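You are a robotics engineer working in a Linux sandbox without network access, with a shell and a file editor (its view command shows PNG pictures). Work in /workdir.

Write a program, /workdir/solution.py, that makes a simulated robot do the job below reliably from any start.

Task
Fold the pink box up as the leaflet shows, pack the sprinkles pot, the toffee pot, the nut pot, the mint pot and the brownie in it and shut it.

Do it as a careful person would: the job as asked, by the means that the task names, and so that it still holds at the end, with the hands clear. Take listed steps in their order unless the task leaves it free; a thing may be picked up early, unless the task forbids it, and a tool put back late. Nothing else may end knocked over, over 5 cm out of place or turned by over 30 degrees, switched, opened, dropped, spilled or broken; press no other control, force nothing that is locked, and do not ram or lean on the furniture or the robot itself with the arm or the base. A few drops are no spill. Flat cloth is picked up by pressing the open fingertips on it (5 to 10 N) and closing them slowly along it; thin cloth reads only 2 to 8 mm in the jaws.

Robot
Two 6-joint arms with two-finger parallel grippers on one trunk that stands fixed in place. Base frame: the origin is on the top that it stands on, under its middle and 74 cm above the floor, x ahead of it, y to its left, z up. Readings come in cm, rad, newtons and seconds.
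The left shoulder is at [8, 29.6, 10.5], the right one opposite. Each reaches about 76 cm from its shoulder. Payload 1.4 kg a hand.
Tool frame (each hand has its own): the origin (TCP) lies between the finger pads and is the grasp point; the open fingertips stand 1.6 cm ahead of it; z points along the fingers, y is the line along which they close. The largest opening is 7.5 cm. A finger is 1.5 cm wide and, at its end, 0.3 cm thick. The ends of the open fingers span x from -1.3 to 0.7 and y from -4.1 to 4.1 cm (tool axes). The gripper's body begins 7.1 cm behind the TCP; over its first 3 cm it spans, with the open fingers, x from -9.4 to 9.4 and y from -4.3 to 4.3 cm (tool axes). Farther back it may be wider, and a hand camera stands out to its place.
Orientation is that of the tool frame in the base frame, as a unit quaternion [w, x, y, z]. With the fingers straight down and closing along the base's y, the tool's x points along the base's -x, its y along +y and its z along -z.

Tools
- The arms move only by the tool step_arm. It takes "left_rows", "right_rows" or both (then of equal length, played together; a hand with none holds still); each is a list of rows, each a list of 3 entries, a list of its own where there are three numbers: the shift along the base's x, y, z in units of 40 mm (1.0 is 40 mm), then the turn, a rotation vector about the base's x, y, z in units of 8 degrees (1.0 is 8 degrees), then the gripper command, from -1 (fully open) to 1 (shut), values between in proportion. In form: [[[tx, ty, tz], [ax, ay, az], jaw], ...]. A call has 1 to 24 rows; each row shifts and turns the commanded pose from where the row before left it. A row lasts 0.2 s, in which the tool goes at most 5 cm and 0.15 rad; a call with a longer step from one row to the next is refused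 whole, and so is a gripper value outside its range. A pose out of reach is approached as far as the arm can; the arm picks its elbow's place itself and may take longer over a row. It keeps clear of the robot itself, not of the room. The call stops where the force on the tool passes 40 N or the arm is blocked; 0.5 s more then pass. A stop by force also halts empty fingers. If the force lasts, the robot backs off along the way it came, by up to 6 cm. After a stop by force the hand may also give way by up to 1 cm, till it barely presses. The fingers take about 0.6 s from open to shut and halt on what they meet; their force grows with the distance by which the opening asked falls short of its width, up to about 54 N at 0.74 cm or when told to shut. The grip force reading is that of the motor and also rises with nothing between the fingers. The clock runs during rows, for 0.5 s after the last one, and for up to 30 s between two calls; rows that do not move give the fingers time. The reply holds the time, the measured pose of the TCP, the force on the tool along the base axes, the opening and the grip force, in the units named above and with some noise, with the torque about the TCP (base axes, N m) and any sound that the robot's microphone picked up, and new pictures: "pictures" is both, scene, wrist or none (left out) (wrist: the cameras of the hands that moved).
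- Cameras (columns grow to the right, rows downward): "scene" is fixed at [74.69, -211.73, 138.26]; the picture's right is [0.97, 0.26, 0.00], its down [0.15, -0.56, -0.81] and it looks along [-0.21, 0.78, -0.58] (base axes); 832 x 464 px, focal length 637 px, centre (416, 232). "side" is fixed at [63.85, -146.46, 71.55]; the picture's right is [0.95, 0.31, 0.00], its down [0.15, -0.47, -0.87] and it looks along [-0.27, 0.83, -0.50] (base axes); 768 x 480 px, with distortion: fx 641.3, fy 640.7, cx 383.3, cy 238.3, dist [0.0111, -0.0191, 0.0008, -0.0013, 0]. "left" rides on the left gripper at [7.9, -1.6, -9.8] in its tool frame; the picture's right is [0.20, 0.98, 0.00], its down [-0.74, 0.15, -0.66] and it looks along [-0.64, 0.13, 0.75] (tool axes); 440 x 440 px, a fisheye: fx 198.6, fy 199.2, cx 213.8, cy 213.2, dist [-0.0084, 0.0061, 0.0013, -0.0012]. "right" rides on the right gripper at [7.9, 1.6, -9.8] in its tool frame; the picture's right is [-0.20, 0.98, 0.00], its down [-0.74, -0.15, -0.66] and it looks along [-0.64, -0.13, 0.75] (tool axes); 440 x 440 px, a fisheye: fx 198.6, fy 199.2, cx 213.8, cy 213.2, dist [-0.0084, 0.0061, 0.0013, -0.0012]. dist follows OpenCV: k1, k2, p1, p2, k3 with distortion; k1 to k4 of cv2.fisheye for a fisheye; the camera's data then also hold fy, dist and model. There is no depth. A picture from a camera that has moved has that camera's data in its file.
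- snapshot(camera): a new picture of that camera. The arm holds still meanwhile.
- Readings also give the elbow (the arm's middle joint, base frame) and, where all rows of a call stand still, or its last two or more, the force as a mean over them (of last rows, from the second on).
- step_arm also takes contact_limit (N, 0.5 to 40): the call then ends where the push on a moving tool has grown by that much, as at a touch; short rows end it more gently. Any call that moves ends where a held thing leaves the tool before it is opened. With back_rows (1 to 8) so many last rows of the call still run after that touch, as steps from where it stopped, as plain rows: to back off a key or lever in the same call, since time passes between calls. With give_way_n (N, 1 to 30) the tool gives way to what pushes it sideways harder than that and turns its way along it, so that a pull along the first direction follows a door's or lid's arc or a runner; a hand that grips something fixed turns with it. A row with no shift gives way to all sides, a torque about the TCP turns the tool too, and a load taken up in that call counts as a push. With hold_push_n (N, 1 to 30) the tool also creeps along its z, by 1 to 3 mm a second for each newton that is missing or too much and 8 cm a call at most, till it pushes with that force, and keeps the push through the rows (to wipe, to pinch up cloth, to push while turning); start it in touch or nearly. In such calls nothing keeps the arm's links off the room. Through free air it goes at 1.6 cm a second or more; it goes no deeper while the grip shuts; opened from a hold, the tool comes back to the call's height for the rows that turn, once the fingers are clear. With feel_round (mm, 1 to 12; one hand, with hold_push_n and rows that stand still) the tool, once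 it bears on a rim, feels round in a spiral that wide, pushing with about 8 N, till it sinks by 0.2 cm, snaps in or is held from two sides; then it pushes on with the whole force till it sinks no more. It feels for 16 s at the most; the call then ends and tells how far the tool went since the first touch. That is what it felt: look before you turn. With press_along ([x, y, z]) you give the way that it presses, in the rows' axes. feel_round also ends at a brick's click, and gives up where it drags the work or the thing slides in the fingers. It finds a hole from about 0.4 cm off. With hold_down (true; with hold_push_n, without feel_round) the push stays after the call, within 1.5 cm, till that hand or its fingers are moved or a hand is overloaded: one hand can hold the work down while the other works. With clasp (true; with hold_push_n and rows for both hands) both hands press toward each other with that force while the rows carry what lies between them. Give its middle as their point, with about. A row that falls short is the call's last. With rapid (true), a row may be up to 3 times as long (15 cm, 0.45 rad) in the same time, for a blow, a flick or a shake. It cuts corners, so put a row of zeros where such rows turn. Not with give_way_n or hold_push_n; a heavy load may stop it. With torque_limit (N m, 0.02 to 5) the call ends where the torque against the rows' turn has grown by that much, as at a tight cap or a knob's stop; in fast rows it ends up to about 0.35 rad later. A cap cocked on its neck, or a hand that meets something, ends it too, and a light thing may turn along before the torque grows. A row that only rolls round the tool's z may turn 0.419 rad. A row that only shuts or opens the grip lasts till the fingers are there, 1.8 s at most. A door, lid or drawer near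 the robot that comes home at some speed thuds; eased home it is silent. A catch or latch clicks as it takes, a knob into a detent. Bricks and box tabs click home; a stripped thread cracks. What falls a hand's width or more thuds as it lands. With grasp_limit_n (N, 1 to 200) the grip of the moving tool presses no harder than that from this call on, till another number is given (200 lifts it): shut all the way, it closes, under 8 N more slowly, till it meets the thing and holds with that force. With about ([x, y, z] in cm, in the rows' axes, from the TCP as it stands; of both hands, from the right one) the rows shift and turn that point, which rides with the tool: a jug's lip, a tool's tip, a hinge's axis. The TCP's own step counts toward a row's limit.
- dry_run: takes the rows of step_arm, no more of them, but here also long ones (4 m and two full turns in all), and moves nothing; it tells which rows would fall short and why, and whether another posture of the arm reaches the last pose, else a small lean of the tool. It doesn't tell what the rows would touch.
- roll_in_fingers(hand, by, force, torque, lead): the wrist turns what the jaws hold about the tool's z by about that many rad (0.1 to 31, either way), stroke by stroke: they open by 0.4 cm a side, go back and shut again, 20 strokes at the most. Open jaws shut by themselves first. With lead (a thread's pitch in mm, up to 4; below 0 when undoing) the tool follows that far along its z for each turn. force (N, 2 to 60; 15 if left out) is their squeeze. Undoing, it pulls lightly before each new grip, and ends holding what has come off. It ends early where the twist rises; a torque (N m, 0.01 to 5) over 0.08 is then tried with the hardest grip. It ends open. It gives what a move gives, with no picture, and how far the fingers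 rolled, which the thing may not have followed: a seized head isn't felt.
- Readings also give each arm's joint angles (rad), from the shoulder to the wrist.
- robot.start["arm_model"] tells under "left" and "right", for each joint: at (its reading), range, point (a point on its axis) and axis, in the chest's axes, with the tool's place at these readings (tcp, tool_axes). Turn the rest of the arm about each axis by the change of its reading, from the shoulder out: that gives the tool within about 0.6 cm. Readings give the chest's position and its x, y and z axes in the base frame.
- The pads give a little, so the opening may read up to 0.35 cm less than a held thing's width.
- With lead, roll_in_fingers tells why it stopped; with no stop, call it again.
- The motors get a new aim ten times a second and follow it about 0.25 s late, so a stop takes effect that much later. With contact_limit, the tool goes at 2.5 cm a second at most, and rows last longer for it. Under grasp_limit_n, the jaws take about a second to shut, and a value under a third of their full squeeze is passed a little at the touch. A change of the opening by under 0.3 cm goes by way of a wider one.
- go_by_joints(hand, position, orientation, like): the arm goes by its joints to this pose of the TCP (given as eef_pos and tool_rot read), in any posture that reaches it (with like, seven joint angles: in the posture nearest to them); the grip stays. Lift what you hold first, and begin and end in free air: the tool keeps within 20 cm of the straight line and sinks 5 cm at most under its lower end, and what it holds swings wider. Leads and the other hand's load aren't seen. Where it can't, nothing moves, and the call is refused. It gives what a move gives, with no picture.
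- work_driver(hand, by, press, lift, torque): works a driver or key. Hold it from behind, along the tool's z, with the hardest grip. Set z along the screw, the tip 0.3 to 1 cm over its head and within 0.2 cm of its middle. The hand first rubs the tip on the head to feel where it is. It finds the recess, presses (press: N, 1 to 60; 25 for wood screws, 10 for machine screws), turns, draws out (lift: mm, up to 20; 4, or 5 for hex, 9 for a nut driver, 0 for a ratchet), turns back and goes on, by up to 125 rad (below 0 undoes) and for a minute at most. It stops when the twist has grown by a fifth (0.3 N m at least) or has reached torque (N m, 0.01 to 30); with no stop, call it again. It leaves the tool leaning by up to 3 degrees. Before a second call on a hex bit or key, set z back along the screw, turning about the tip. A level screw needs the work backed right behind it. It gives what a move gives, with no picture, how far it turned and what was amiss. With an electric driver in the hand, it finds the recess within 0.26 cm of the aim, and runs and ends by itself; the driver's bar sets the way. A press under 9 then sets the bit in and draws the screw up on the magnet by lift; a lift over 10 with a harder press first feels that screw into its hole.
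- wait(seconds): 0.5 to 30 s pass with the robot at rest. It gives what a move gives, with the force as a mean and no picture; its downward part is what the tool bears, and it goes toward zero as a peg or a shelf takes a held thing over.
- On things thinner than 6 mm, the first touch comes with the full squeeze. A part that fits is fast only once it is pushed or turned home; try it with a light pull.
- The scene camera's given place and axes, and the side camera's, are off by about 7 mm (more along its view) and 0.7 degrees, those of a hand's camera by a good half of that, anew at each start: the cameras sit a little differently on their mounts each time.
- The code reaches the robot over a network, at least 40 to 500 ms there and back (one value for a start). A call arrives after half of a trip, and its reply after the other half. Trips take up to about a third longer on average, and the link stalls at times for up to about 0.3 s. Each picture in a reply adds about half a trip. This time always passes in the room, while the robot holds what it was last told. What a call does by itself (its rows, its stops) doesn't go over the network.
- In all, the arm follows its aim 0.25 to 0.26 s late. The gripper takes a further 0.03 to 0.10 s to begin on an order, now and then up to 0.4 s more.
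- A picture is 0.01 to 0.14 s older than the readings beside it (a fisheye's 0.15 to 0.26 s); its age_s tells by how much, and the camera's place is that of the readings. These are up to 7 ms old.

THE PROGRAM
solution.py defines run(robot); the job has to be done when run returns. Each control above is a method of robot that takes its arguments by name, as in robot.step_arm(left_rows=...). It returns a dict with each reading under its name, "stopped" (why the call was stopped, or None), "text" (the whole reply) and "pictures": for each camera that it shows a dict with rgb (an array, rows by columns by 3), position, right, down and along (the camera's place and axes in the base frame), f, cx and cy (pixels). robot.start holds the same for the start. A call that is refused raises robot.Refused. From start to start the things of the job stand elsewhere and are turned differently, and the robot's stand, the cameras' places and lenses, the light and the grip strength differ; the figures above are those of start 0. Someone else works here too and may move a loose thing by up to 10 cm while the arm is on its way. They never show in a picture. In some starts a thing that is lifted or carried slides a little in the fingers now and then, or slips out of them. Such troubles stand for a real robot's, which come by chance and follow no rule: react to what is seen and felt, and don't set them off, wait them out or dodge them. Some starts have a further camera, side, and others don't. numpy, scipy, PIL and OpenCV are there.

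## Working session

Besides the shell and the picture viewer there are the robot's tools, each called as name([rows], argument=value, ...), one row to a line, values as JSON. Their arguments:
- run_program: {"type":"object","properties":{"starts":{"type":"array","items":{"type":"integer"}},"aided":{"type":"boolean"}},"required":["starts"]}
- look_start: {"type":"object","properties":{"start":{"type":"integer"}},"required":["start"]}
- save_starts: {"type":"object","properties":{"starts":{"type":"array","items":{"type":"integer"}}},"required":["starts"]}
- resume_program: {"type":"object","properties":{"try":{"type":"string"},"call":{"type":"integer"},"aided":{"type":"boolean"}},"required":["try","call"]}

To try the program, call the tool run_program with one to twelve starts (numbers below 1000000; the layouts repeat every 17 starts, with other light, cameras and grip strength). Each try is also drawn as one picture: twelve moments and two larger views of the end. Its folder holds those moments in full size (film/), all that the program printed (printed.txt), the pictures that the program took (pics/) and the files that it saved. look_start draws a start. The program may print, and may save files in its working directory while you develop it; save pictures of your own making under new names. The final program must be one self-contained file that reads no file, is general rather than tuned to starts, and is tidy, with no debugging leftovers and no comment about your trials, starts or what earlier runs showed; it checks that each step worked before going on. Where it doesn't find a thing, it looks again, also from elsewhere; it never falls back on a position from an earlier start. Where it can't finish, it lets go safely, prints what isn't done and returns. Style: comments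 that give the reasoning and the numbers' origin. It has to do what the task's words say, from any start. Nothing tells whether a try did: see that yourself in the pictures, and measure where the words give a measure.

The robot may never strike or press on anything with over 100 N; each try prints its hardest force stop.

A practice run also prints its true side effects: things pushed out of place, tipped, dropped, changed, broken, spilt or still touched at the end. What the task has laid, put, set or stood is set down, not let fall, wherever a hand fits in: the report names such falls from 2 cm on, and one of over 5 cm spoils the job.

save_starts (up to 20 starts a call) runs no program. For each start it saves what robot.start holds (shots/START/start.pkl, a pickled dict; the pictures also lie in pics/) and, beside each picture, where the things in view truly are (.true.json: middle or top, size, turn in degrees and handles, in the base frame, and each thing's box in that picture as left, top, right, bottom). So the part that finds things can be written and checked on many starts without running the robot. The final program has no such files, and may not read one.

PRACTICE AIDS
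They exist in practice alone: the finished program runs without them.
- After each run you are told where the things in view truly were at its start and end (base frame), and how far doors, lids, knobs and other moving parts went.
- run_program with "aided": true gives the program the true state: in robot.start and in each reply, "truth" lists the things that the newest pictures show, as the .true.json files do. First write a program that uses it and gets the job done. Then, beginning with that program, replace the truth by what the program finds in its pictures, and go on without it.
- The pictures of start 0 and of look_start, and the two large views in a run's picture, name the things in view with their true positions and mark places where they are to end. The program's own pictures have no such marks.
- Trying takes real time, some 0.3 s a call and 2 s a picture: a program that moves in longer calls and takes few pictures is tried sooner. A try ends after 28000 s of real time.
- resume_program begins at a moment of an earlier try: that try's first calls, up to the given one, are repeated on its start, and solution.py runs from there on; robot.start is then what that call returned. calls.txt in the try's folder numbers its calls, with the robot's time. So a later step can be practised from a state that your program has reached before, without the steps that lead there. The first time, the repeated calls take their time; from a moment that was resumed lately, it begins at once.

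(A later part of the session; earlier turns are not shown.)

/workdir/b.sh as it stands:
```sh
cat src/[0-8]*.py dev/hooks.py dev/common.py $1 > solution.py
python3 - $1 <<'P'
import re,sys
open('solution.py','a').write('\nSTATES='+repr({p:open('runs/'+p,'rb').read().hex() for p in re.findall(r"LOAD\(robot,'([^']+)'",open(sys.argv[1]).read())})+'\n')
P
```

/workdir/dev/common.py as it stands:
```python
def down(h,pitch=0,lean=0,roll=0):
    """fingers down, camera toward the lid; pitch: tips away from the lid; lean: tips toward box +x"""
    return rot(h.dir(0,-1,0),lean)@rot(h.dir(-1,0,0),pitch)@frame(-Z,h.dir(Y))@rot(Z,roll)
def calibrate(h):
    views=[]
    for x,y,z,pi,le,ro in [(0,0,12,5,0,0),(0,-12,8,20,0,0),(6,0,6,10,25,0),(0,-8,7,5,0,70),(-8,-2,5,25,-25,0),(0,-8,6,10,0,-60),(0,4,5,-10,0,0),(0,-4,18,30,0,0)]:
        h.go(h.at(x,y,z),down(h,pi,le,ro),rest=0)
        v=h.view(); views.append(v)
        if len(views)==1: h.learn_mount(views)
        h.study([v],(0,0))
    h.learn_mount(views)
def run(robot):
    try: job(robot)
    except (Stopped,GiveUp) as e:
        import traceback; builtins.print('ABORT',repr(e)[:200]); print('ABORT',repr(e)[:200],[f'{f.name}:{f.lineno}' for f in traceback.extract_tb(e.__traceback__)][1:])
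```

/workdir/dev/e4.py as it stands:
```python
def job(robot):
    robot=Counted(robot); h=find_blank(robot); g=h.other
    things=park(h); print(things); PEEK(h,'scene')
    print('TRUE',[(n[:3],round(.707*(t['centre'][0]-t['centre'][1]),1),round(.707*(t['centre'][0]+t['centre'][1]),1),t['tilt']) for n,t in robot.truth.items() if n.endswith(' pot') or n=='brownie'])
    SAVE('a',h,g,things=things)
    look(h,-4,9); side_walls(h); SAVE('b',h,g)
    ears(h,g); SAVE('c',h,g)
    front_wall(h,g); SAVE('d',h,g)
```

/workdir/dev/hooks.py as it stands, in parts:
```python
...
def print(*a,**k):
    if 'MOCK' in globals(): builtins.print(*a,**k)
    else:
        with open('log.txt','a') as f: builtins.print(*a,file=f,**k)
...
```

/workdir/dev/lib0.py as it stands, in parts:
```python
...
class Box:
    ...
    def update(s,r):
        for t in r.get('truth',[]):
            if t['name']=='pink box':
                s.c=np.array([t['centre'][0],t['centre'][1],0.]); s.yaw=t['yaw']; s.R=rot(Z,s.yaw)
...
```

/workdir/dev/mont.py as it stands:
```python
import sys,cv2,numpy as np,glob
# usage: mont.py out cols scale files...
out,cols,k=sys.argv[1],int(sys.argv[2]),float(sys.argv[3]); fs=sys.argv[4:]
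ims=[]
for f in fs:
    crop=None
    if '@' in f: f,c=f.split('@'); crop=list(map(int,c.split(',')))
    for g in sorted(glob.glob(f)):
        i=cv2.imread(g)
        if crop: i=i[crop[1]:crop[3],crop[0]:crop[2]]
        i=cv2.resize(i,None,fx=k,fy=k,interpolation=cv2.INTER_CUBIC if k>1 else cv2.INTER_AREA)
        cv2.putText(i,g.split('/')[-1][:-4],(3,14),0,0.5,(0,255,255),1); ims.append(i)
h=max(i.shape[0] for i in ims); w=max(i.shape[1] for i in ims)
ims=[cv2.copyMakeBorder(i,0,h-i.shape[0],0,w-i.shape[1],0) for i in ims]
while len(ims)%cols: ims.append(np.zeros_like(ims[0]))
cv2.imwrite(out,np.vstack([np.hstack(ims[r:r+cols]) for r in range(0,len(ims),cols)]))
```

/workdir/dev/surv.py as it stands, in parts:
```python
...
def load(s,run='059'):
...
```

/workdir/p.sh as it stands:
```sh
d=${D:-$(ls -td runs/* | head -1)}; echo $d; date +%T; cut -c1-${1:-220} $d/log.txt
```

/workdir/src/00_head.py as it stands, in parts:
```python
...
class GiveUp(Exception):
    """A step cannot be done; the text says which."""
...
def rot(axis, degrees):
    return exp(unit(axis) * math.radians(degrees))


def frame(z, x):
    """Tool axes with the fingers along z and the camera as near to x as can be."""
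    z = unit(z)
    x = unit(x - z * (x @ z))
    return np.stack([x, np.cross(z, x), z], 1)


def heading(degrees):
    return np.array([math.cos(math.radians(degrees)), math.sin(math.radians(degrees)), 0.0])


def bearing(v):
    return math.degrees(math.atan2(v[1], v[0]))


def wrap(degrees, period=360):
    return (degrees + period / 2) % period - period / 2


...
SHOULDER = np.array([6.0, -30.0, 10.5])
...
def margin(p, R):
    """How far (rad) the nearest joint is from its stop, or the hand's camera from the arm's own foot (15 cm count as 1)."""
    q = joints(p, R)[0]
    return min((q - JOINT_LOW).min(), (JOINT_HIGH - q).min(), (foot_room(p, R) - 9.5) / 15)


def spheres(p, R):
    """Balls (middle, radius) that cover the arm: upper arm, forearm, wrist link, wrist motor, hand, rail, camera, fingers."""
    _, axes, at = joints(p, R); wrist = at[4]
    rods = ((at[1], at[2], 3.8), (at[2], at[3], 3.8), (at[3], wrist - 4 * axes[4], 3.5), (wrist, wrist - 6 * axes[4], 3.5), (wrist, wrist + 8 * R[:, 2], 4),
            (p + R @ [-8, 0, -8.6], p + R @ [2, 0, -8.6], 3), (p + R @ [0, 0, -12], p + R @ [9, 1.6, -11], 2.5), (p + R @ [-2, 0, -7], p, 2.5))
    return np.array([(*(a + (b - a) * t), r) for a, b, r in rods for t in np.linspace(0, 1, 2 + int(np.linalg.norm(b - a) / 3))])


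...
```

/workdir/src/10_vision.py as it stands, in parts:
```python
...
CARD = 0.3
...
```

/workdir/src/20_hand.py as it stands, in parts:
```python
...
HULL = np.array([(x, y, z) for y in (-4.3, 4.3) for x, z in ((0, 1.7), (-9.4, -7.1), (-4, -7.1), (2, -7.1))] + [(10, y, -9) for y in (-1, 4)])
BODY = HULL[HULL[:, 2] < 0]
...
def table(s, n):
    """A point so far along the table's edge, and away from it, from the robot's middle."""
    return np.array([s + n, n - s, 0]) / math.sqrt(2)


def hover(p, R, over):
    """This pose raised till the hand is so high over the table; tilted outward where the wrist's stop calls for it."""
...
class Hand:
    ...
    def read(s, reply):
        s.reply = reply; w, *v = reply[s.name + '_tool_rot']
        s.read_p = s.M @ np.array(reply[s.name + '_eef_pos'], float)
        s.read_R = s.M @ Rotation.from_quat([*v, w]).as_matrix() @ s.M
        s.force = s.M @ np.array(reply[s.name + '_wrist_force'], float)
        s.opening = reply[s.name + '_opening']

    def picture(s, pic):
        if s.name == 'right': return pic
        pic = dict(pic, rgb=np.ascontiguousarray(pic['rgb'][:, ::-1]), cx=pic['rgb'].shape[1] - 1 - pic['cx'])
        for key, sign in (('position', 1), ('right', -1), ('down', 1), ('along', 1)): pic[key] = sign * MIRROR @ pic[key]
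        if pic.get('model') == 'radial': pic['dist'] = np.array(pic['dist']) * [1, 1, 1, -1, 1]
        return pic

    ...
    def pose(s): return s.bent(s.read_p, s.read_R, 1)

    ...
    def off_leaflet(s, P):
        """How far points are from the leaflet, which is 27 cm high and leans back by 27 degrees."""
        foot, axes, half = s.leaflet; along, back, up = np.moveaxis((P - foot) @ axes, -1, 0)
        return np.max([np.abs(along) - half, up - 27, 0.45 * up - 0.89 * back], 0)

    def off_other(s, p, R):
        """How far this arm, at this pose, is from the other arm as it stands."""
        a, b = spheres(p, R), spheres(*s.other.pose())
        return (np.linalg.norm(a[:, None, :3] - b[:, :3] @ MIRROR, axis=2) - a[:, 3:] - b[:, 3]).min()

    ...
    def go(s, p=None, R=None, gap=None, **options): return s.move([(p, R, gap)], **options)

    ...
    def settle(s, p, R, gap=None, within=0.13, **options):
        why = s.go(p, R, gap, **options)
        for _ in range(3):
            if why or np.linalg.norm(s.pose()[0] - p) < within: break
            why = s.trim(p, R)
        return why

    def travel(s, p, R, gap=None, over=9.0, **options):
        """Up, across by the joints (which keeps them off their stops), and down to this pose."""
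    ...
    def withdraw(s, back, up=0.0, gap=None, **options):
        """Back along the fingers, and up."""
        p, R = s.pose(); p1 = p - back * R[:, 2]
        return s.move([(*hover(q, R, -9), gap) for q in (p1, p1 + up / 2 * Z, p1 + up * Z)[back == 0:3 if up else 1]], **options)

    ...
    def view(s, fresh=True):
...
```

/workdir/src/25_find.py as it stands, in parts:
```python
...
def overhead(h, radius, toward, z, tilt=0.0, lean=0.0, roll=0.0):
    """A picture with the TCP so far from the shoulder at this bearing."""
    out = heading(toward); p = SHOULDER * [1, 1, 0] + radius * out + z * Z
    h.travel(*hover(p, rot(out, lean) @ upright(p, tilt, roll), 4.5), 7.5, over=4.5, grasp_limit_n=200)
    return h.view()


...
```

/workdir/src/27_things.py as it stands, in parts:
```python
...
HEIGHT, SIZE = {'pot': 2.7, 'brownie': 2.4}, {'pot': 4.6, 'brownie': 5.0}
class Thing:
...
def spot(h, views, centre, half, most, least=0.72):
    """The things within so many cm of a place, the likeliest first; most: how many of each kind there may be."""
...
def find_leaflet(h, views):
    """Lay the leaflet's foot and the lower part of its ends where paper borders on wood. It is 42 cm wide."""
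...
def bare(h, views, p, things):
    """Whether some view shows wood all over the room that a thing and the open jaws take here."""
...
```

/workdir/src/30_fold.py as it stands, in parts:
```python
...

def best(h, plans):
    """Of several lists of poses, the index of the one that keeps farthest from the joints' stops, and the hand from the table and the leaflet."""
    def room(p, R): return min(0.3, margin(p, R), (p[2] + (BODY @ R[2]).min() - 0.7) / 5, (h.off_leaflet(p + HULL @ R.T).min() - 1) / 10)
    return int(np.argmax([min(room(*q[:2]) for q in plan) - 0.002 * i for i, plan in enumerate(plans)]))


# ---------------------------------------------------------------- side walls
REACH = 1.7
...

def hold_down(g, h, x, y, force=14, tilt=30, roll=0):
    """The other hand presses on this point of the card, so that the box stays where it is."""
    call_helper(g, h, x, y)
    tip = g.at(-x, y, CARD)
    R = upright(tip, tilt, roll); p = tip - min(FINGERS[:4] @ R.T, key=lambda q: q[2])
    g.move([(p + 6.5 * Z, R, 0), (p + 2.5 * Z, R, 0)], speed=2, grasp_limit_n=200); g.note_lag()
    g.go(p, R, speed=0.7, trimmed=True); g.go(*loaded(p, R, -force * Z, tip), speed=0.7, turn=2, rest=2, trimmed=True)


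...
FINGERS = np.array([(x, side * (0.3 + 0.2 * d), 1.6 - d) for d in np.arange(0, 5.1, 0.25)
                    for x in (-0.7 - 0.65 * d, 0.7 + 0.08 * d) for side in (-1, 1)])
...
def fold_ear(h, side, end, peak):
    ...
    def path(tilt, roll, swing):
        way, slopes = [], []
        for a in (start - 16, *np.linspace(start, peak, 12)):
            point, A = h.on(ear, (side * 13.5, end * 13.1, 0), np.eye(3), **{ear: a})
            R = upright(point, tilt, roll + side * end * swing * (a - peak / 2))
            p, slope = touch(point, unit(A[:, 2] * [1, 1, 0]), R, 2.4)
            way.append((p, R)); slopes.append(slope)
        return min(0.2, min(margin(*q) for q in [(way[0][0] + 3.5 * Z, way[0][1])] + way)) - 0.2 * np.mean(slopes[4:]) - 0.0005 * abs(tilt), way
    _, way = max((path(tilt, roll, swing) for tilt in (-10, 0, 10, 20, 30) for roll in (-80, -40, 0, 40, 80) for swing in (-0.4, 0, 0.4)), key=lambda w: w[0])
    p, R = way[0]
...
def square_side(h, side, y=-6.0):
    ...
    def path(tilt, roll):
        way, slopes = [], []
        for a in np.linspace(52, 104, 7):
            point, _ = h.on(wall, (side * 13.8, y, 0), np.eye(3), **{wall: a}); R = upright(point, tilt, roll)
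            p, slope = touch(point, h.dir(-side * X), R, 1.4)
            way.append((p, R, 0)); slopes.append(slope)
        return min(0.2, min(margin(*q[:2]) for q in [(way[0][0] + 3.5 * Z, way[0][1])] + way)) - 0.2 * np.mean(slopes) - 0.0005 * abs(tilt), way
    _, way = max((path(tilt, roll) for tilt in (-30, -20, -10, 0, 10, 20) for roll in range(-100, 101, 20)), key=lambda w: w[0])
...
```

View /workdir/m.png

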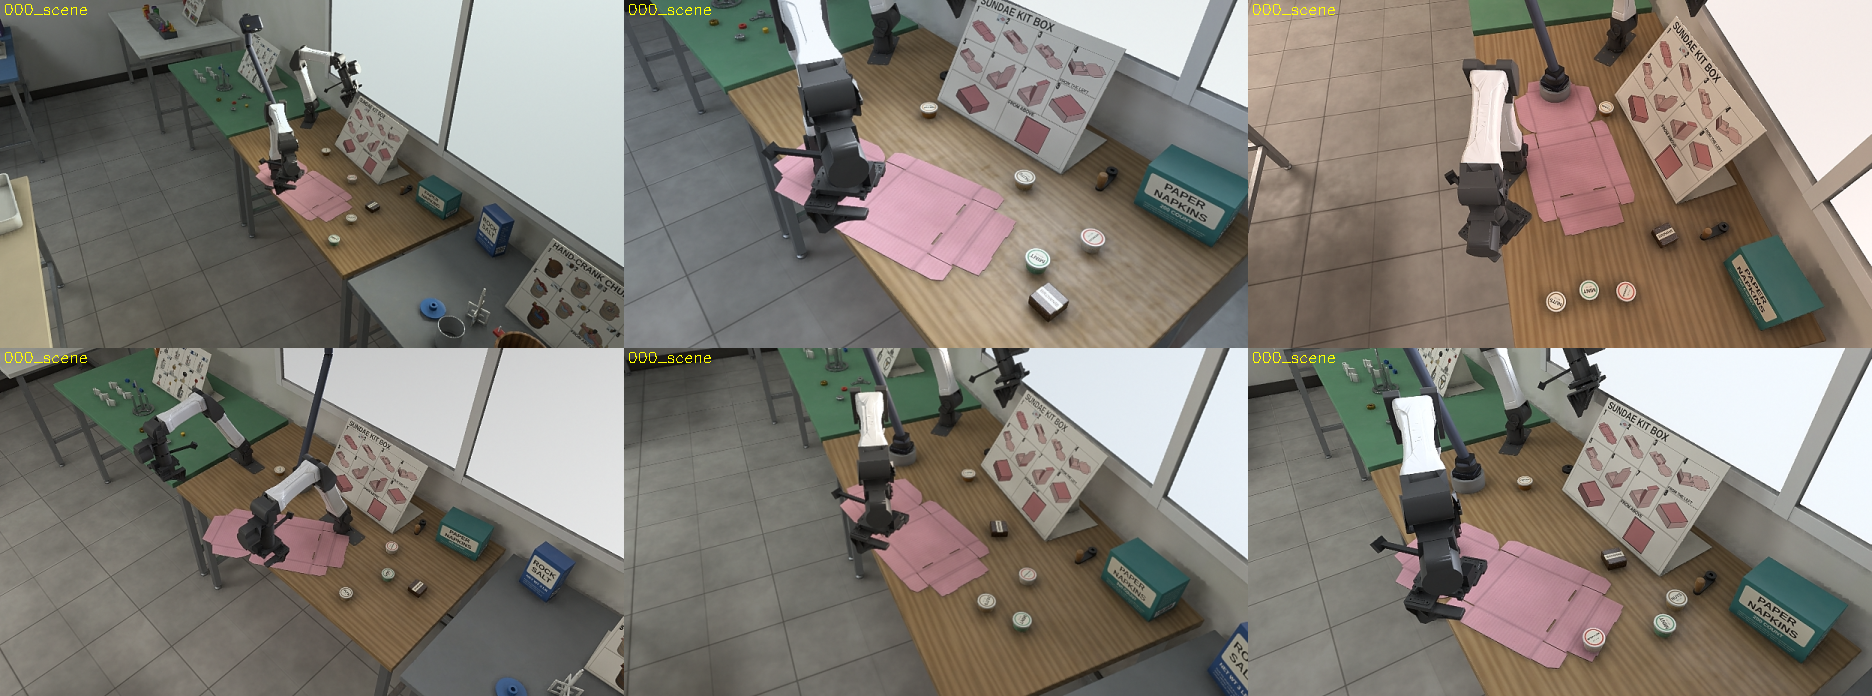

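```bash
cd /workdir && python3 - <<'E'
s=open('src/30_fold.py').read()
s=s.replace("""(h.off_leaflet(p + HULL @ R.T).min() - 1) / 10)
""","""(h.off_leaflet(p + HULL @ R.T).min() - 1) / 10, (h.off_other(p, R) - 1.5) / 10)
""")
s=s.replace("""        return min(0.2, min(margin(*q) for q in [(way[0][0] + 3.5 * Z, way[0][1])] + way)) - 0.2 * np.mean(slopes[4:]) - 0.0005 * abs(tilt), way
""","""        return room(h, [(way[0][0] + 3.5 * Z, way[0][1])] + way, 0.2) - 0.2 * np.mean(slopes[4:]) - 0.0005 * abs(tilt), way
""")
s=s.replace("""        return min(0.2, min(margin(*q[:2]) for q in [(way[0][0] + 3.5 * Z, way[0][1])] + way)) - 0.2""","""        return room(h, [(way[0][0] + 3.5 * Z, way[0][1])] + way, 0.2) - 0.2""")
a=s.index("def best(h, plans):"); b=s.index("# ---------------------------------------------------------------- side walls")
s=s[:a]+'''def room(h, poses, enough=0.3):
    """How far these poses keep the joints from their stops (rad), and the hand from the table, the leaflet and the other arm (10 cm count as 1)."""
    least = min(enough, *[min(margin(p, R), (p[2] + (BODY @ R[2]).min() - 0.7) / 5, (h.off_leaflet(p + HULL @ R.T).min() - 1) / 10) for p, R, *_ in poses])
    return least if least < 0 else min(least, *[(h.off_other(p, R) - 1.5) / 10 for p, R, *_ in poses[::max(1, len(poses) // 5)]])


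def best(h, plans):
    """Of several lists of poses, the index of the one that leaves the most room; of equal ones, the first."""
    return int(np.argmax([room(h, plan) - 0.002 * i for i, plan in enumerate(plans)]))


'''+s[b:]
s=s.replace("hold_down(g, h, x, y, force=14, tilt=30, roll=0)","hold_down(g, h, x, y, force=14, tilt=36, roll=0)")
open('src/30_fold.py','w').write(s)
s=open('src/20_hand.py').read()
s=s.replace("""        a, b = spheres(p, R), spheres(*s.other.pose())
""","""        a, b = spheres(p, R), s.other.body
""")
s=s.replace("""        s.opening = reply[s.name + '_opening']
""","""        s.opening = reply[s.name + '_opening']; s.body = spheres(*s.pose())
""")
open('src/20_hand.py','w').write(s)
E
cat > src/35_pick.py <<'E'

# ---------------------------------------------------------------- moving the things
KIT = {'pot': 4, 'brownie': 1}
# Radius, bearing, height and tilt of the views that cover the table.
SURVEY = ((42, -40, 14, 28), (44, -20, 14, 30), (36, -2, 14, 26), (27, 30, 14, 20), (31, 70, 14, 24))
# The box sweeps neither of these two patches, right and left of the leaflet.
PARKING = [table(*q) for q in ((66.5, 16), (71.5, 11.7), (73, 18), (78.5, 7.5), (78.5, 14), (82, 2), (9, 20), (15.5, 19), (2.5, 19))]
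SQUEEZE = {'pot': 12, 'brownie': 8}


def aside(p):
    s, n = p @ table(1, 0), p @ table(0, 1)
    return np.linalg.norm((p - SHOULDER)[:2]) < 62.5 and (s < 17 and n > 17.5 or s > 65.5 and n > 11 or s > 77.5 and n > 1.2)


def survey(h):
    views = [overhead(h, *q) for q in SURVEY]
    if h.leaflet[2] > 25: find_leaflet(h, views)
    things = spot(h, views, (35, -30), 56, KIT); print('   survey', things)
    return things, views


def jaws(camera, pitch):
    """Fingers down and the camera toward this bearing; then the tips swung away from it."""
    return rot(np.cross(Z, heading(camera)), pitch) @ frame(-Z, heading(camera))


def holding(thing, R, floor=0.0):
    """The TCP's place when the pads, 1.1 cm from their tips, lie just under the thing's top."""
    return thing.p + Z * (floor + HEIGHT[thing.kind] - 0.65) - 0.5 * R[:, 2]


def off_thing(P, thing):
    """How far points are from a thing, beside it or over it."""
    d = (P - thing.p) @ rot(Z, thing.turn)
    beside = np.hypot(d[:, 0], d[:, 1]) if thing.kind == 'pot' else np.abs(d[:, :2]).max(1)
    return np.maximum(beside - SIZE[thing.kind] / 2, d[:, 2] - HEIGHT[thing.kind] - CARD)


def best_jaws(h, thing, pitch, gap, obstacles, floor=0.0):
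    """The way to stand the jaws round a thing that leaves the most room (1: enough), and that room."""
    home = bearing(SHOULDER - thing.p)
    rolls = range(-100, 101, 10) if thing.kind == 'pot' else wrap(thing.turn - home, 90) + np.array([-90, 0, 90])
    points = np.vstack([FINGERS + np.sign(FINGERS * Y) * gap / 2, BODY])
    def room(roll):
        R = jaws(home + roll, pitch); p = holding(thing, R, floor); P = p + points @ R.T
        free = min([h.off_leaflet(P).min() / 3, h.off_other(p, R) / 4, (p + BODY @ R.T)[:, 2].min()] + [off(P).min() for off in obstacles])
        return min(1, free / 0.8, margin(p, R) / 0.1) - 0.001 * abs(roll) - 0.004 * abs(pitch - 15), R
    return max(map(room, rolls), key=lambda r: r[0])


def refind(h, thing, things):
    """Look at a thing from close by; someone may have moved it, or its neighbours. Returns whether it is in the picture."""
    found = spot(h, [h.view()], thing.p, 13, KIT); left = list(things); print('   refind', thing, found)
    def apart(pair): return np.linalg.norm(pair[0].p - pair[1].p) + 5 * (pair[0].kind != pair[1].kind)
    while found and left:
        old, new = min(((a, b) for a in left for b in found), key=apart)
        if apart((old, new)) > 16: break
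        old.__dict__.update(new.__dict__); left.remove(old); found.remove(new)
    return thing not in left


def move_thing(h, thing, things, choose, floor=0.0, over=4.8, walls=()):
    """Pick a thing up and set it down at the place (and turn, or None) that choose gives. Returns whether that worked."""
    obstacles = [lambda P, o=o: off_thing(P, o) for o in things if o is not thing]
    def plan():
        goal, turn = choose(); there = Thing('pot' if turn is None else thing.kind, goal, turn or 0.0)
        ways = [(best_jaws(h, thing, pitch, wide, obstacles), best_jaws(h, there, pitch, SIZE[thing.kind] + 1, obstacles + list(walls), floor))
                for pitch in range(0, 55, 5)]
        (a, R), (b, Q) = max(ways, key=lambda w: min(w[0][0], w[1][0]) + 0.1 * (w[0][0] + w[1][0])); print('   room', round(a, 2), round(b, 2))
        return R, Q, goal
    for _ in range(4):
        wide, was = SIZE[thing.kind] + 2.2, thing.p
        R = plan()[0]; h.travel(*hover(holding(thing, R), R, 4.0), 7.5, over=over, grasp_limit_n=200)
        if not refind(h, thing, things): return False
        if np.linalg.norm(thing.p - was) < 1.5: break
    R, Q, goal = plan(); p = holding(thing, R)
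    h.settle(*hover(p, R, 3.0), wide, within=0.2); h.go(p, R, speed=1.2, trimmed=True)
    h.go(None, None, 0, rest=2, grasp_limit_n=SQUEEZE[thing.kind], trimmed=True)
    if abs(h.opening - SIZE[thing.kind]) > 0.9:
        h.go(None, None, 7.5, grasp_limit_n=200); h.withdraw(0, 4)
        return False
    # Where something has got under it, it goes back to where it stood.
    for place, Q in ((goal, Q), (thing.p, R)):
        thing.p, thing.turn, R = place, thing.turn + bearing(Q[:, 0]) - bearing(R[:, 0]), Q; p = holding(thing, Q, floor if place is goal else 0)
        h.travel(*hover(p, Q, over), over=over); h.settle(*hover(p, Q, over), within=0.2)
        h.go(p + 0.1 * Z, Q, speed=1.2, rest=1, trimmed=True)
        if h.pose()[0][2] < p[2] + 0.8: break
    h.go(None, None, SIZE[thing.kind] + 1, rest=1, grasp_limit_n=200, trimmed=True); h.go(*hover(p, Q, over), speed=2, trimmed=True)
    return thing.p is goal


def park(h):
    """Clear the table where the box is going to be worked."""
    things, views = survey(h)
    spots = [p for p in PARKING if h.off_leaflet(p) > 5.5 and bare(h, views, p, things)]; print('   spots', [(round(p @ table(1, 0)), round(p @ table(0, 1))) for p in spots])
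    def nearest_spot():
        free = [p for p in spots if all(np.linalg.norm(p - o.p) > 6.2 for o in things if o is not thing)]
        if not free: raise GiveUp('there is no room to set the things aside')
        return min(free, key=lambda p: np.linalg.norm(p - thing.p)), None
    for _ in range(10):
        todo = sorted((t for t in things if not aside(t.p)), key=lambda t: np.linalg.norm(t.p - SHOULDER))
        if not todo: return things
        thing = todo[0]
        if not move_thing(h, thing, things, nearest_spot): things, _ = survey(h)
    raise GiveUp('the things cannot be set aside')
E
sed -i 's/^solution.spot=.*/solution.spot=lambda h,views,c,half,most,**k:[t if half>20 else copy.copy(t) for t in THINGS if np.abs(t.p[:2]-np.array(c)[:2]).max()<half]/' dev/mock.py
sh b.sh dev/e4.py; for n in 0 2 3 4 6 7 8 9 10 11 12 13 14 15 16; do echo "== $n"; python3 dev/mock.py $n 2>&1| grep -v "room\|low -2.8\|done" | cut -c1-110| tail -6; done
```

```text
== 0
   !! margin 0.02 row 12 of 13 carry:965 [-0.82  0.76  1.16  1.52  1.3   0.22]
   !! other arm 2.8 row 0 of 1 right roll_front:1121
== 2
   !! margin 0.02 row 12 of 13 carry:965 [-0.82  0.76  1.16  1.52  1.3   0.22]
   !! other arm 2.8 row 0 of 1 right roll_front:1121
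== 3
   !! margin 0.02 row 12 of 13 carry:965 [-0.82  0.76  1.16  1.52  1.3   0.22]
   !! other arm 2.8 row 0 of 1 right roll_front:1121
== 4
   !! margin 0.02 row 12 of 13 carry:965 [-0.82  0.76  1.16  1.52  1.3   0.22]
   !! other arm 2.8 row 0 of 1 right roll_front:1121
== 6
   !! margin 0.02 row 12 of 13 carry:965 [-0.82  0.76  1.16  1.52  1.3   0.22]
   !! other arm 2.8 row 0 of 1 right roll_front:1121
== 7
   !! margin 0.02 row 12 of 13 carry:965 [-0.82  0.76  1.16  1.52  1.3   0.22]
   !! other arm 2.8 row 0 of 1 right roll_front:1121
== 8
   !! margin 0.02 row 12 of 13 carry:965 [-0.82  0.76  1.16  1.52  1.3   0.22]
   !! other arm 2.8 row 0 of 1 right roll_front:1121
== 9
   !! margin 0.02 row 12 of 13 carry:965 [-0.82  0.76  1.16  1.52  1.3   0.22]
   !! leaflet 1.1 4 [ 2.  -4.3 -7.1] 25 18 8 of 7 left stand:1076
   !! other arm 2.8 row 0 of 1 right roll_front:1121
== 10
   !! margin 0.02 row 12 of 13 carry:965 [-0.82  0.76  1.16  1.52  1.3   0.22]
   !! other arm 2.8 row 0 of 1 right roll_front:1121
== 11
   !! margin 0.02 row 12 of 13 carry:965 [-0.82  0.76  1.16  1.52  1.3   0.22]
   !! other arm 2.8 row 0 of 1 right roll_front:1121
== 12
   !! low -3.5 pinch_ear:867
   !! margin 0.02 row 12 of 13 carry:965 [-0.82  0.76  1.16  1.52  1.3   0.22]
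   !! other arm 2.8 row 0 of 1 right roll_front:1121
== 13
   !! margin 0.02 row 12 of 13 carry:965 [-0.82  0.76  1.16  1.52  1.3   0.22]
   !! other arm 2.8 row 0 of 1 right roll_front:1121
== 14
   !! margin 0.02 row 12 of 13 carry:965 [-0.82  0.76  1.16  1.52  1.3   0.22]
   !! other arm 2.8 row 0 of 1 right roll_front:1121
== 15
   !! margin 0.02 row 12 of 13 carry:965 [-0.82  0.76  1.16  1.52  1.3   0.22]
   !! other arm 2.8 row 0 of 1 right roll_front:1121
== 16
   !! margin 0.02 row 12 of 13 carry:965 [-0.82  0.76  1.16  1.52  1.3   0.22]
   !! other arm 2.8 row 0 of 1 right roll_front:1121
```

run_program(starts=[26], aided=true)

```text
start 26: the program ran to its end; ended at 737 s after 328 calls; force stops 0; side effects: kit box front is still touched; kit box inner is still touched; picture: runs/062_start26/film.png
truly, at the start (base frame, cm): pink box middle [27.6, -28.6, 0.2], turned 55.0 degrees; sprinkles pot middle [55.1, -45.6, 1.4], turned -38.0 degrees; pink box inside top [27.5, -28.5, 0.3], turned 55.0 degrees; toffee pot middle [20.1, 0.4, 1.4], turned -152.0 degrees; nut pot middle [35.6, -57.5, 1.4], turned 55.0 degrees; mint pot middle [42.3, -67.2, 1.4], turned -33.0 degrees; brownie middle [63.3, -55.0, 1.2], turned 154.0 degrees; black shaft seal middle [28.3, 15.6, 0.7], turned -43.0 degrees; pink box left side middle [21.1, -37.8, 0.2], turned to 0.0 degrees (shut 90.0, open 0.0); pink box left front ear middle [30.8, -44.5, 0.2], turned to -0.0 degrees (shut 90.0, open 0.0); pink box left back ear middle [11.6, -31.0, 0.2], turned to 0.0 degrees (shut 90.0, open 0.0); pink box front wall middle [37.2, -35.3, 0.2], turned to -0.0 degrees (shut 90.0, open 0.0); pink box wall top middle [39.6, -37.0, 0.2], turned to -0.0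 degrees (shut 90.0, open 0.0); pink box inner wall middle [41.9, -38.6, 0.2], turned to 0.0 degrees (shut 90.0, open 0.0); pink box back wall middle [18.0, -21.8, 0.2], turned to -0.0 degrees (shut 90.0, open 0.0); pink box left lid wing middle [2.7, -23.6, 0.2], turned to 0.0 degrees (shut 90.0, open 0.0)
truly, at the end (base frame, cm): pink box middle [23.1, -24.7, 0.2], turned 47.0 degrees; sprinkles pot middle [58.1, -41.1, 1.4], turned -32.0 degrees; pink box inside top [22.9, -24.6, 0.3], turned 47.0 degrees; toffee pot middle [23.8, 2.9, 1.4], turned 136.0 degrees; nut pot middle [65.4, -44.1, 1.4], turned 85.0 degrees; mint pot middle [65.4, -37.8, 1.4], turned 13.0 degrees; brownie middle [63.3, -55.0, 1.2], turned 154.0 degrees; pink box wall top middle [29.5, -30.7, 5.4], turned to 63.0 degrees (shut 90.0, open 0.0); pink box inner wall middle [27.5, -28.9, 4.7], turned to 46.3 degrees (shut 90.0, open 0.0); pink box right side middle [28.9, -18.4, 2.7], turned to 90.6 degrees (shut 90.0, open 0.0); pink box front wall middle [29.7, -30.9, 2.7], turned to 91.1 degrees (shut 90.0, open 0.0); pink box right back ear middle [20.3, -14.3, 2.7], turned to 83.1 degrees (shut 90.0, open 0.0); pink box left front ear middle [24.8, -34.3, 2.6], turned to 111.3 degrees (shut 90.0, open 0.0); pink box right front ear middle [32.8, -25.8, 2.7], turned to 108.1 degrees (shut 90.0, open 0.0); pink box left side middle [17.2, -31.0, 2.7], turned to 91.6 degrees (shut 90.0, open 0.0); pink box back wall middle [14.4, -16.8, 0.2], turned to 0.0 degrees (shut 90.0, open 0.0)
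truly, parts that move: pink box left side turns from 90 (shut) to 0 (open) degrees: 0 at the start, -0.1 to 137 on the way, 91.6 at the end; pink box left front ear turns from 90 (shut) to 0 (open) degrees: -0 at the start, -5.5 to 172 on the way, 111.3 at the end; pink box left back ear turns from 90 (shut) to 0 (open) degrees: 0 at the start, -5.2 to 172 on the way, 91.7 at the end; pink box front wall turns from 90 (shut) to 0 (open) degrees: -0 at the start, -0 to 91.2 on the way, 91.1 at the end; pink box wall top turns from 90 (shut) to 0 (open) degrees: -0 at the start, -0 to 84.3 on the way, 63 at the end; pink box inner wall turns from 90 (shut) to 0 (open) degrees: 0 at the start, 0 to 46.3 on the way, 46.3 at the end; pink box back wall turns from 90 (shut) to 0 (open) degrees: -0 at the start, -8.1 to 5.9 on the way, 0 at the end; pink box left lid wing turns from 90 (shut) to 0 (open) degrees: 0 at the start, 0 to 0.1 on the way, 0.1 at the end
ABORT Stopped('the card does not give')
```

```bash
cd /workdir && sh p.sh 200 | grep -E "fit|saved|!!|ABORT" | cut -c1-200 | sed 's/[0-9]*\/[0-9]*+[0-9]*\/[0-9]* //g' | tail -24; sh p.sh 400 | sed -n '/saved f/,$p' | sed 's/ [a-z_]*:\([0-9]*\) *t=[0-9]*/ \1/; s/  */ /g; s/r\[[^]]*\]//' | grep -v follow | cut -c1-150 | tail -52
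```

```text
=== saved a at call 78
#83    fit r box[ 28.1 -29.1] 53.8  | T: BOX[27.6,-28.6,0.2] 55 tilt0
#95    fit r box[ 27.8 -28.8] 53.3 earFL=13~0.9 | T: BOX[27.2,-28.2,0.2] 55 tilt0 earFL=11
#109    fit r box[ 27.4 -28.3] 53.1 earFL=18~1.1 | T: BOX[26.8,-27.8,0.2] 54 tilt0 earFL=16
#125    fit r box[ 28.3 -39.6] 65.9 sideL=27~0.8 earFL=17~1.2 | T: BOX[27.9,-39.0,0.2] 67 tilt0 earFL=16 sideL=26
#138    fit r box[ 26.8 -39.3] 67.0 earFR=13~1.5 | T: BOX[26.5,-38.7,0.2] 68 tilt0 earFL=16 earFR=14 sideL=26
#148    fit r box[ 26.6 -39.4] 68.1 earFR=20~2.0 | T: BOX[26.2,-38.8,0.2] 69 tilt0 earFL=16 earFR=21 sideL=26
#163    fit r box[ 26.  -39.2] 67.3 sideR=26~0.7 earFR=18~1.3 | T: BOX[25.6,-38.6,0.2] 68 tilt0 earFL=16 earFR=16 sideL=26 sideR=26
#176    fit r box[ 26.1 -39.8] 65.8 sideL=78~0.5 earFL=1~0.7 earBL=-3~1.0 | T: BOX[25.9,-39.3,0.2] 67 tilt0 earFL=2 earFR=17 sideL=75 sideR=25
#189    fit r box[ 26.3 -39.3] 66.0 sideR=78~0.4 earFR=1~0.6 earBR=-2~0.7 | T: BOX[26.1,-38.8,0.2] 67 tilt0 earFL=2 sideL=74 sideR=76
=== saved b at call 189
#200    fit r box[ 37.5 -38.9] 45.7 sideL=74~0.7 sideR=77~0.5 | T: BOX[37.2,-38.3,0.2] 46 tilt0 earFL=2 sideL=75 sideR=75
#209    fit l box[36.9 38.1] 133.8  | T: BOX[37.2,-38.3,0.2] 46 tilt0 earFL=2 sideL=75
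#220    fit r box[ 37.5 -39.1] 45.6 earBL=92~0.7 sideL=65~0.9 | T: BOX[37.3,-38.5,0.2] 47 tilt0 earBL=92 sideL=63 sideR=75
#229    fit r box[ 37.5 -39.1] 45.7 earBR=98~0.7 sideR=71~0.8 | T: BOX[37.3,-38.5,0.2] 47 tilt0 earBL=92 earBR=83 earFL=2 sideL=63 sideR=69
#237    fit r box[ 37.5 -39.2] 45.8 earFL=95~0.4 sideL=59~0.8 | T: BOX[37.3,-38.5,0.2] 47 tilt0 earFL=92 sideR=69
#245    fit r box[ 37.4 -39.2] 45.9 earFR=97~0.6 sideR=71~1.0 | T: BOX[37.3,-38.5,0.2] 47 tilt0 earFL=92 earFR=92 sideR=65
=== saved c at call 248
#261    fit r box[ 36.1 -38.5] 37.3 sideL=57~0.9 sideR=74~1.0 front=19~0.5 | T: BOX[35.8,-37.9,0.2] 38 tilt0 earBL=92 earBR=83 earFL=91 earFR=90 front=18 sideL=58 sideR
#272    fit r box[ 23.4 -25.1] 46.5 sideL=70~0.6 sideR=74~0.8 | T: BOX[22.9,-24.6,0.2] 48 tilt0 earBL=92 earBR=83 earFL=91 earFR=90 front=17 sideL=69 sideR=72
=== saved f at call 272
#281    fit l box[22.7 24.3] 132.6  | T: BOX[22.9,-24.6,0.2] 48 tilt0 earBL=92 earBR=83 earFL=91 earFR=90 sideL=69 sideR=72
#287    fit r box[ 23.5 -25.1] 46.1 sideR=71~5.5 | T: BOX[23.0,-24.7,0.2] 47 tilt0 earBL=92 earBR=83 earFL=91 earFR=90 front=17 sideR=72
ABORT Stopped('the card does not give') ['job:1428', 'front_wall:1310', 'roll_front:1121', 'track:520']
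 tips [ 0.2 -16.1 7.5] [ 0.1 -12.3 8.9] off [-0.1 0.3 0.1] [-0.2 0.3 0.2]
#301 peek BOX[23.0,-24.7,0.2] 47 tilt0 earBL=92 earBR=83 earFL=91 earFR=90 front=67 inner=7 sideR=71 top=8
#302l 1076 box[-8.53 3.82 3.58] er r[-4.2 -1.4 0.7] F[-1. 2. 26.] o=0.21/0.00 g=56.4 
#303 peek BOX[23.0,-24.7,0.2] 47 tilt0 earBL=92 earBR=83 earFL=91 earFR=90 front=68 inner=6 sideR=91 top=7
#304r 1108 box[ -0.4 -13.09 10.13] er r[-0.7 -0.9 0.6] F[ 1. -4. 0.] o=4.07/4.10 g=0.0 
 tips [ 0.2 -14.4 7.9] [ 0.2 -10.6 9.4] off [-0.1 0.3 0.1] [-0.1 0.2 0.1]
#305r 1108 box[ -0.44 -11.83 10.42] er r[-0.4 -0.5 0.7] F[ 0. -3. 2.] o=4.07/4.10 g=0.1 
 tips [ 0.2 -13.3 8.3] [ 0.2 -9.4 9.6] off [-0.1 0.2 0.1] [-0.1 0.1 0.1]
 bend 3
#306 peek BOX[23.0,-24.7,0.2] 47 tilt0 earBL=92 earBR=83 earFL=91 earFR=90 front=86 inner=6 sideR=91 top=6
#307r 1108 box[ -0.4 -10.67 10.46] er r[-0.5 -0.4 1. ] F[-0. -3. 2.] o=4.07/4.10 g=0.0 
 tips [ 0.2 -12.3 8.5] [ 0.2 -8.3 9.4] off [-0.1 -0.2 -0. ] [-0.1 -0.2 -0. ]
 bend 19
#308 peek BOX[23.0,-24.7,0.2] 47 tilt0 earBR=83 earFL=92 earFR=90 front=90 inner=7 sideL=75 sideR=91 top=8
#309r 1108 box[-0.38 -9.77 10.36] er r[-2.1 0.2 1.3] F[-1. -4. 2.] o=4.06/4.10 g=0.0 
 tips [ 0.2 -11.5 8.5] [ 0.2 -7.5 9.1] off [-0.1 -0.4 0. ] [-0.1 -0.4 -0.1]
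 bend 31
#310 peek BOX[23.0,-24.7,0.2] 47 tilt0 earBR=83 earFL=93 earFR=95 front=91 inner=12 sideL=75 sideR=91 top=15
#311r 1108 box[-0.32 -9.07 10.06] er r[-2.8 0.3 1.2] F[-1. -5. 2.] o=4.07/4.10 g=0.0 
 tips [ 0.3 -10.9 8.2] [ 0.3 -6.9 8.8] off [ 0. -0.3 -0. ] [ 0. -0.3 -0.1]
 bend 41
#312 peek BOX[23.0,-24.7,0.2] 47 tilt0 earBR=83 earFL=96 earFR=106 front=91 inner=13 sideL=75 sideR=91 top=24
#313r 1108 box[-0.22 -8.46 9.7 ] er r[-2.6 0.1 0.9] F[-1. -6. 4.] o=4.07/4.10 g=0.0 
 tips [ 0.4 -10.3 7.9] [ 0.4 -6.3 8.4] off [ 0.1 -0. 0.1] [ 0.1 -0.1 0.1]
 bend 51
#314 peek BOX[23.0,-24.7,0.2] 47 tilt0 earBR=83 earFL=99 earFR=108 front=91 inner=13 sideL=75 sideR=91 top=35
#315r 1108 box[-0.24 -7.93 9.1 ] er r[-2.2 -0.2 0.6] F[-1. -4. 3.] o=4.07/4.10 g=0.0 
 tips [ 0.4 -9.8 7.4] [ 0.4 -5.8 7.7] off [0.1 0.2 0. ] [0.1 0.2 0.1]
 bend 61
#316 peek BOX[23.0,-24.7,0.2] 47 tilt0 earBR=83 earFL=104 earFR=108 front=91 inner=13 sideL=76 sideR=91 top=47
#317r 1108 box[-0.22 -7.59 8.42] er r[-1.3 -0.6 0.7] F[-2. -4. 5.] o=4.07/4.10 g=0.0 
 tips [ 0.4 -9.5 6.7] [ 0.4 -5.4 7. ] off [0.1 0.4 0.1] [0.1 0.4 0.1]
 bend 71
#318 peek BOX[23.0,-24.7,0.2] 47 tilt0 earBR=83 earFL=109 earFR=108 front=91 inner=13 sideL=79 sideR=91 top=58
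#319r 1108 box[-0.24 -7.42 7.7 ] er r[-0.4 -0.8 0.3] F[-0. -3. 7.] o=4.07/4.10 g=0.0 
 tips [ 0.4 -9.4 6. ] [ 0.4 -5.3 6.3] off [0.1 0.4 0.1] [0.1 0.4 0.2]
 bend 81
#320 peek BOX[23.0,-24.7,0.2] 47 tilt0 earBR=83 earFL=113 earFR=108 front=91 inner=13 sideL=83 sideR=91 top=69
#321r 1108 box[-0.28 -7.39 6.84] er r[ 0.1 -1.1 -0. ] F[-0. -2. 8.] o=4.08/4.10 g=0.0 
 tips [ 0.4 -9.3 5.1] [ 0.4 -5.3 5.4] off [ 0.1 0.2 -0. ] [0.1 0.2 0. ]
 bend 93
#322 peek BOX[23.0,-24.7,0.2] 47 tilt0 earBR=83 earFL=116 earFR=108 front=91 inner=13 sideL=90 sideR=91 top=82
#323r 1108 box[-0.31 -7.41 6.54] er r[ 0.8 -1.1 -0.4] F[-3. -2. 21.] o=4.08/4.10 g=0.2 
 tips [ 0.3 -9.4 4.8] [ 0.3 -5.3 5.1] off [0. 0.3 0.3] [0. 0.3 0.4]
 bend 97
#324 peek BOX[23.0,-24.7,0.1] 47 tilt0 earBR=83 earFL=116 earFR=108 front=91 inner=13 sideL=92 sideR=91 top=84
#325l 1119 box[-8.49 3.58 4.11] er r[-0.9 -0. 0.1] F[-1. 1. 9.] o=0.21/0.00 g=55.7 
#326l 1119 box[-8.68 3.87 3.66] er r[-0.3 0.2 -0. ] F[-0. -0. 1.] o=2.53/2.50 g=0.0 
#327 peek BOX[23.0,-24.7,0.2] 47 tilt0 earBR=83 earFL=114 earFR=108 front=91 inner=14 sideL=92 sideR=91 top=84
#328r 1121 box[-0.5 -7.12 5.9 ] er r[ 2.2 -1.6 -0.7] F[-6. -2. 40.] o=3.65/3.53 g=8.6 
 tips [ 0.1 -8.9 4.3] [ 0.2 -5.3 4.4] off [-0.2 0.4 0.3] [-0.1 0.5 0.4]
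ABORT Stopped('the card does not give') ['job:1428', 'front_wall:1310', 'roll_front:1121', 'track:520']
```

```bash
cd /workdir && ls runs/062_start26/pics/*side.png | tail -6 | tr '\n' ' '; python3 - <<'E'
import sys; sys.path.insert(0,'dev')
import json,glob,numpy as np
f=sorted(glob.glob('runs/062_start26/pics/*side.json'))[-1]; c=json.load(open(f)); 
p=np.array([29,-30,5])-np.array(c['position']); print(c['cx']+c['f']*(p@c['right'])/(p@c['along']),c['cy']+c['f']*(p@c['down'])/(p@c['along']))
E
grep follow runs/062_start26/log.txt | tail -3; grep -n "TRUTH\|camera='side'" dev/hooks.py | head -3
```

```text
runs/062_start26/pics/365_side.png runs/062_start26/pics/367_side.png runs/062_start26/pics/369_side.png runs/062_start26/pics/371_side.png runs/062_start26/pics/373_side.png runs/062_start26/pics/376_side.png 389.8473123827968 256.8141691352558
      follow [-0.16 -0.16  0.  ] -0.2
      follow [-0.15 -0.17  0.  ] -0.2
      follow [-0.15 -0.17  0.  ] -0.2
46:def TRUTH(h):
63:    print(f"#{h.robot.n}    fit {h.name[0]}",' '.join(f"{f['hit'][f['plain']].sum()}/{f['plain'].sum()}+{f['hit'][~f['plain']].sum()}/{(~f['plain']).sum()}" if f else 'none' for f in fits),f"box{h.x[BOX][:2].round(1)} {math.degrees(h.x[17]):.1f}",' '.join(f"{n}={A[n]:.0f}~{sd[n]:.1f}" for n in free),'| T:',TRUTH(h))
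87:    r=h.robot.snapshot(camera=cam); print(f'#{h.robot.n}    peek',TRUTH(h))
```

View /workdir/runs/062_start26/film.png

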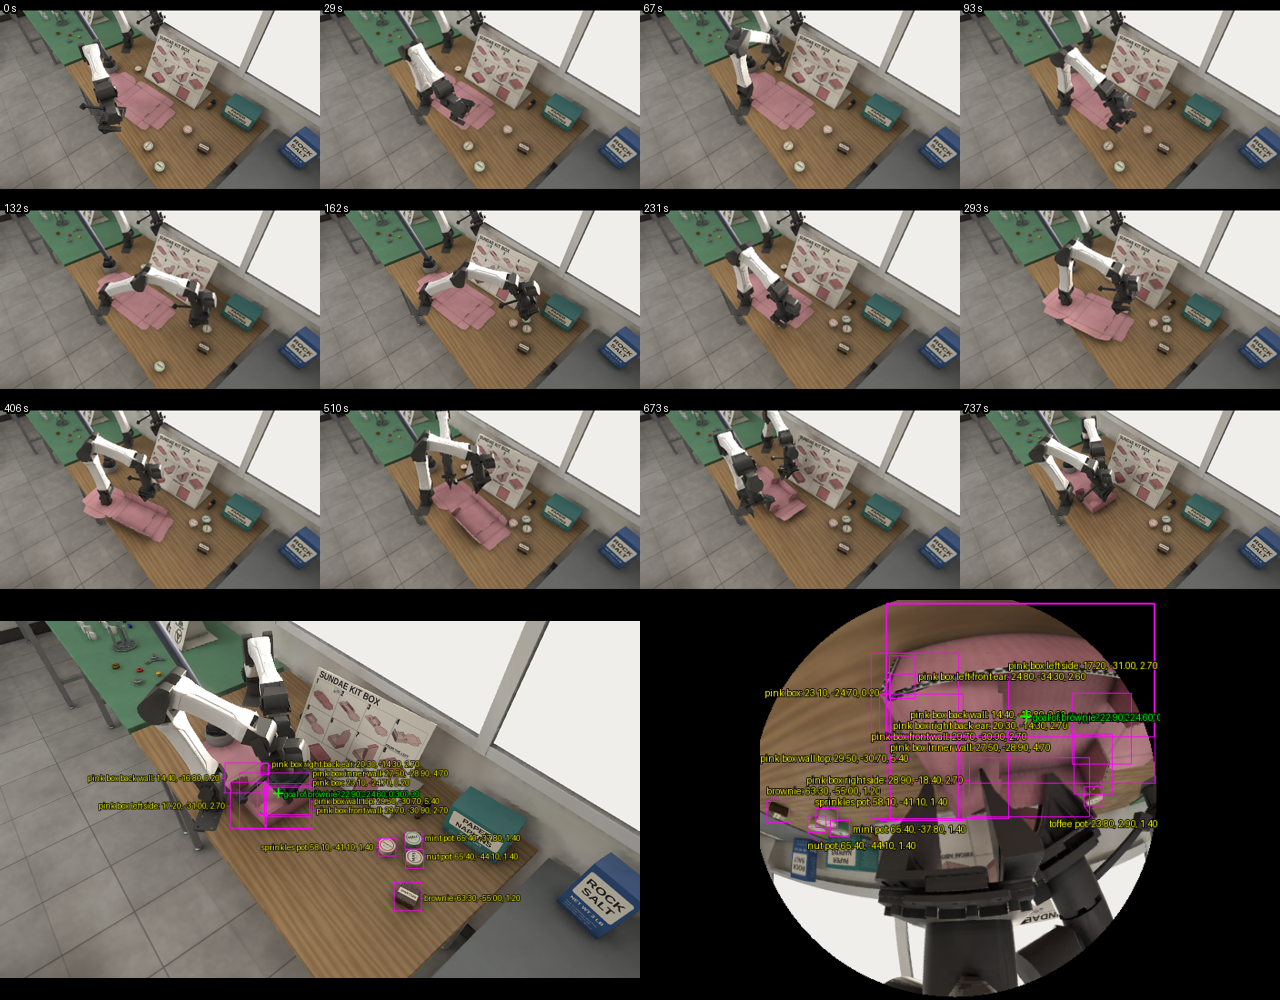

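```bash
cd /workdir && python3 dev/mont.py m.png 3 4 'runs/062_start26/pics/36[79]_side.png@320,200,440,290' 'runs/062_start26/pics/37[136]_side.png@320,200,440,290'
```

```text
(no output)
```

View /workdir/m.png

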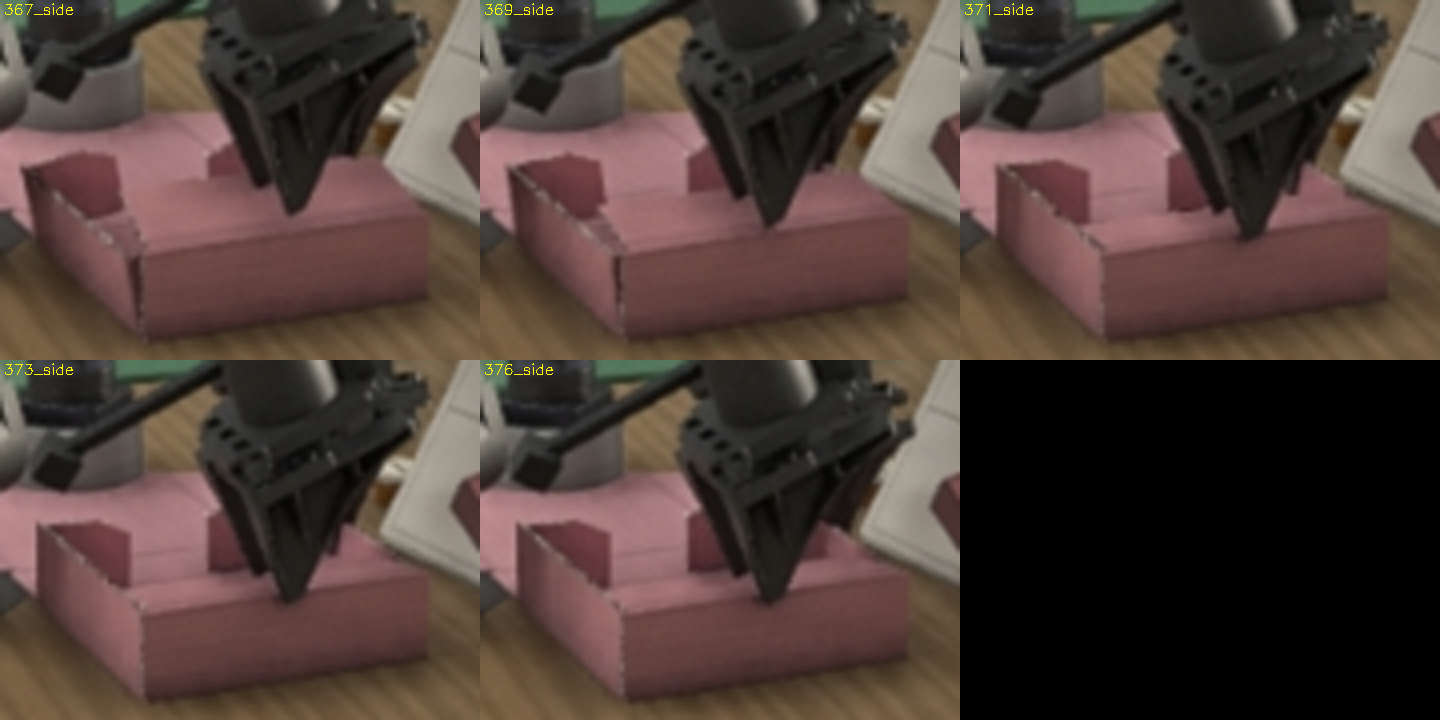

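```bash
cd /workdir && sed -n 1,60p src/10_vision.py | grep -n -i -A22 "PANELS *=" | head -40; f=runs/058_start3/printed.txt; [ -f runs/058_start3/log.txt ] && f=runs/058_start3/log.txt; grep -v follow $f | sed 's/ [a-z_]*:\([0-9]*\) *t=[0-9]*/ \1/; s/  */ /g; s/err\[.*F\[/F[/; s/BOX.*tilt0//; s/earB.=[0-9]* //g' | grep -A32 "bend 6" | cut -c1-130 | head -44
```

```text
(no output)
```

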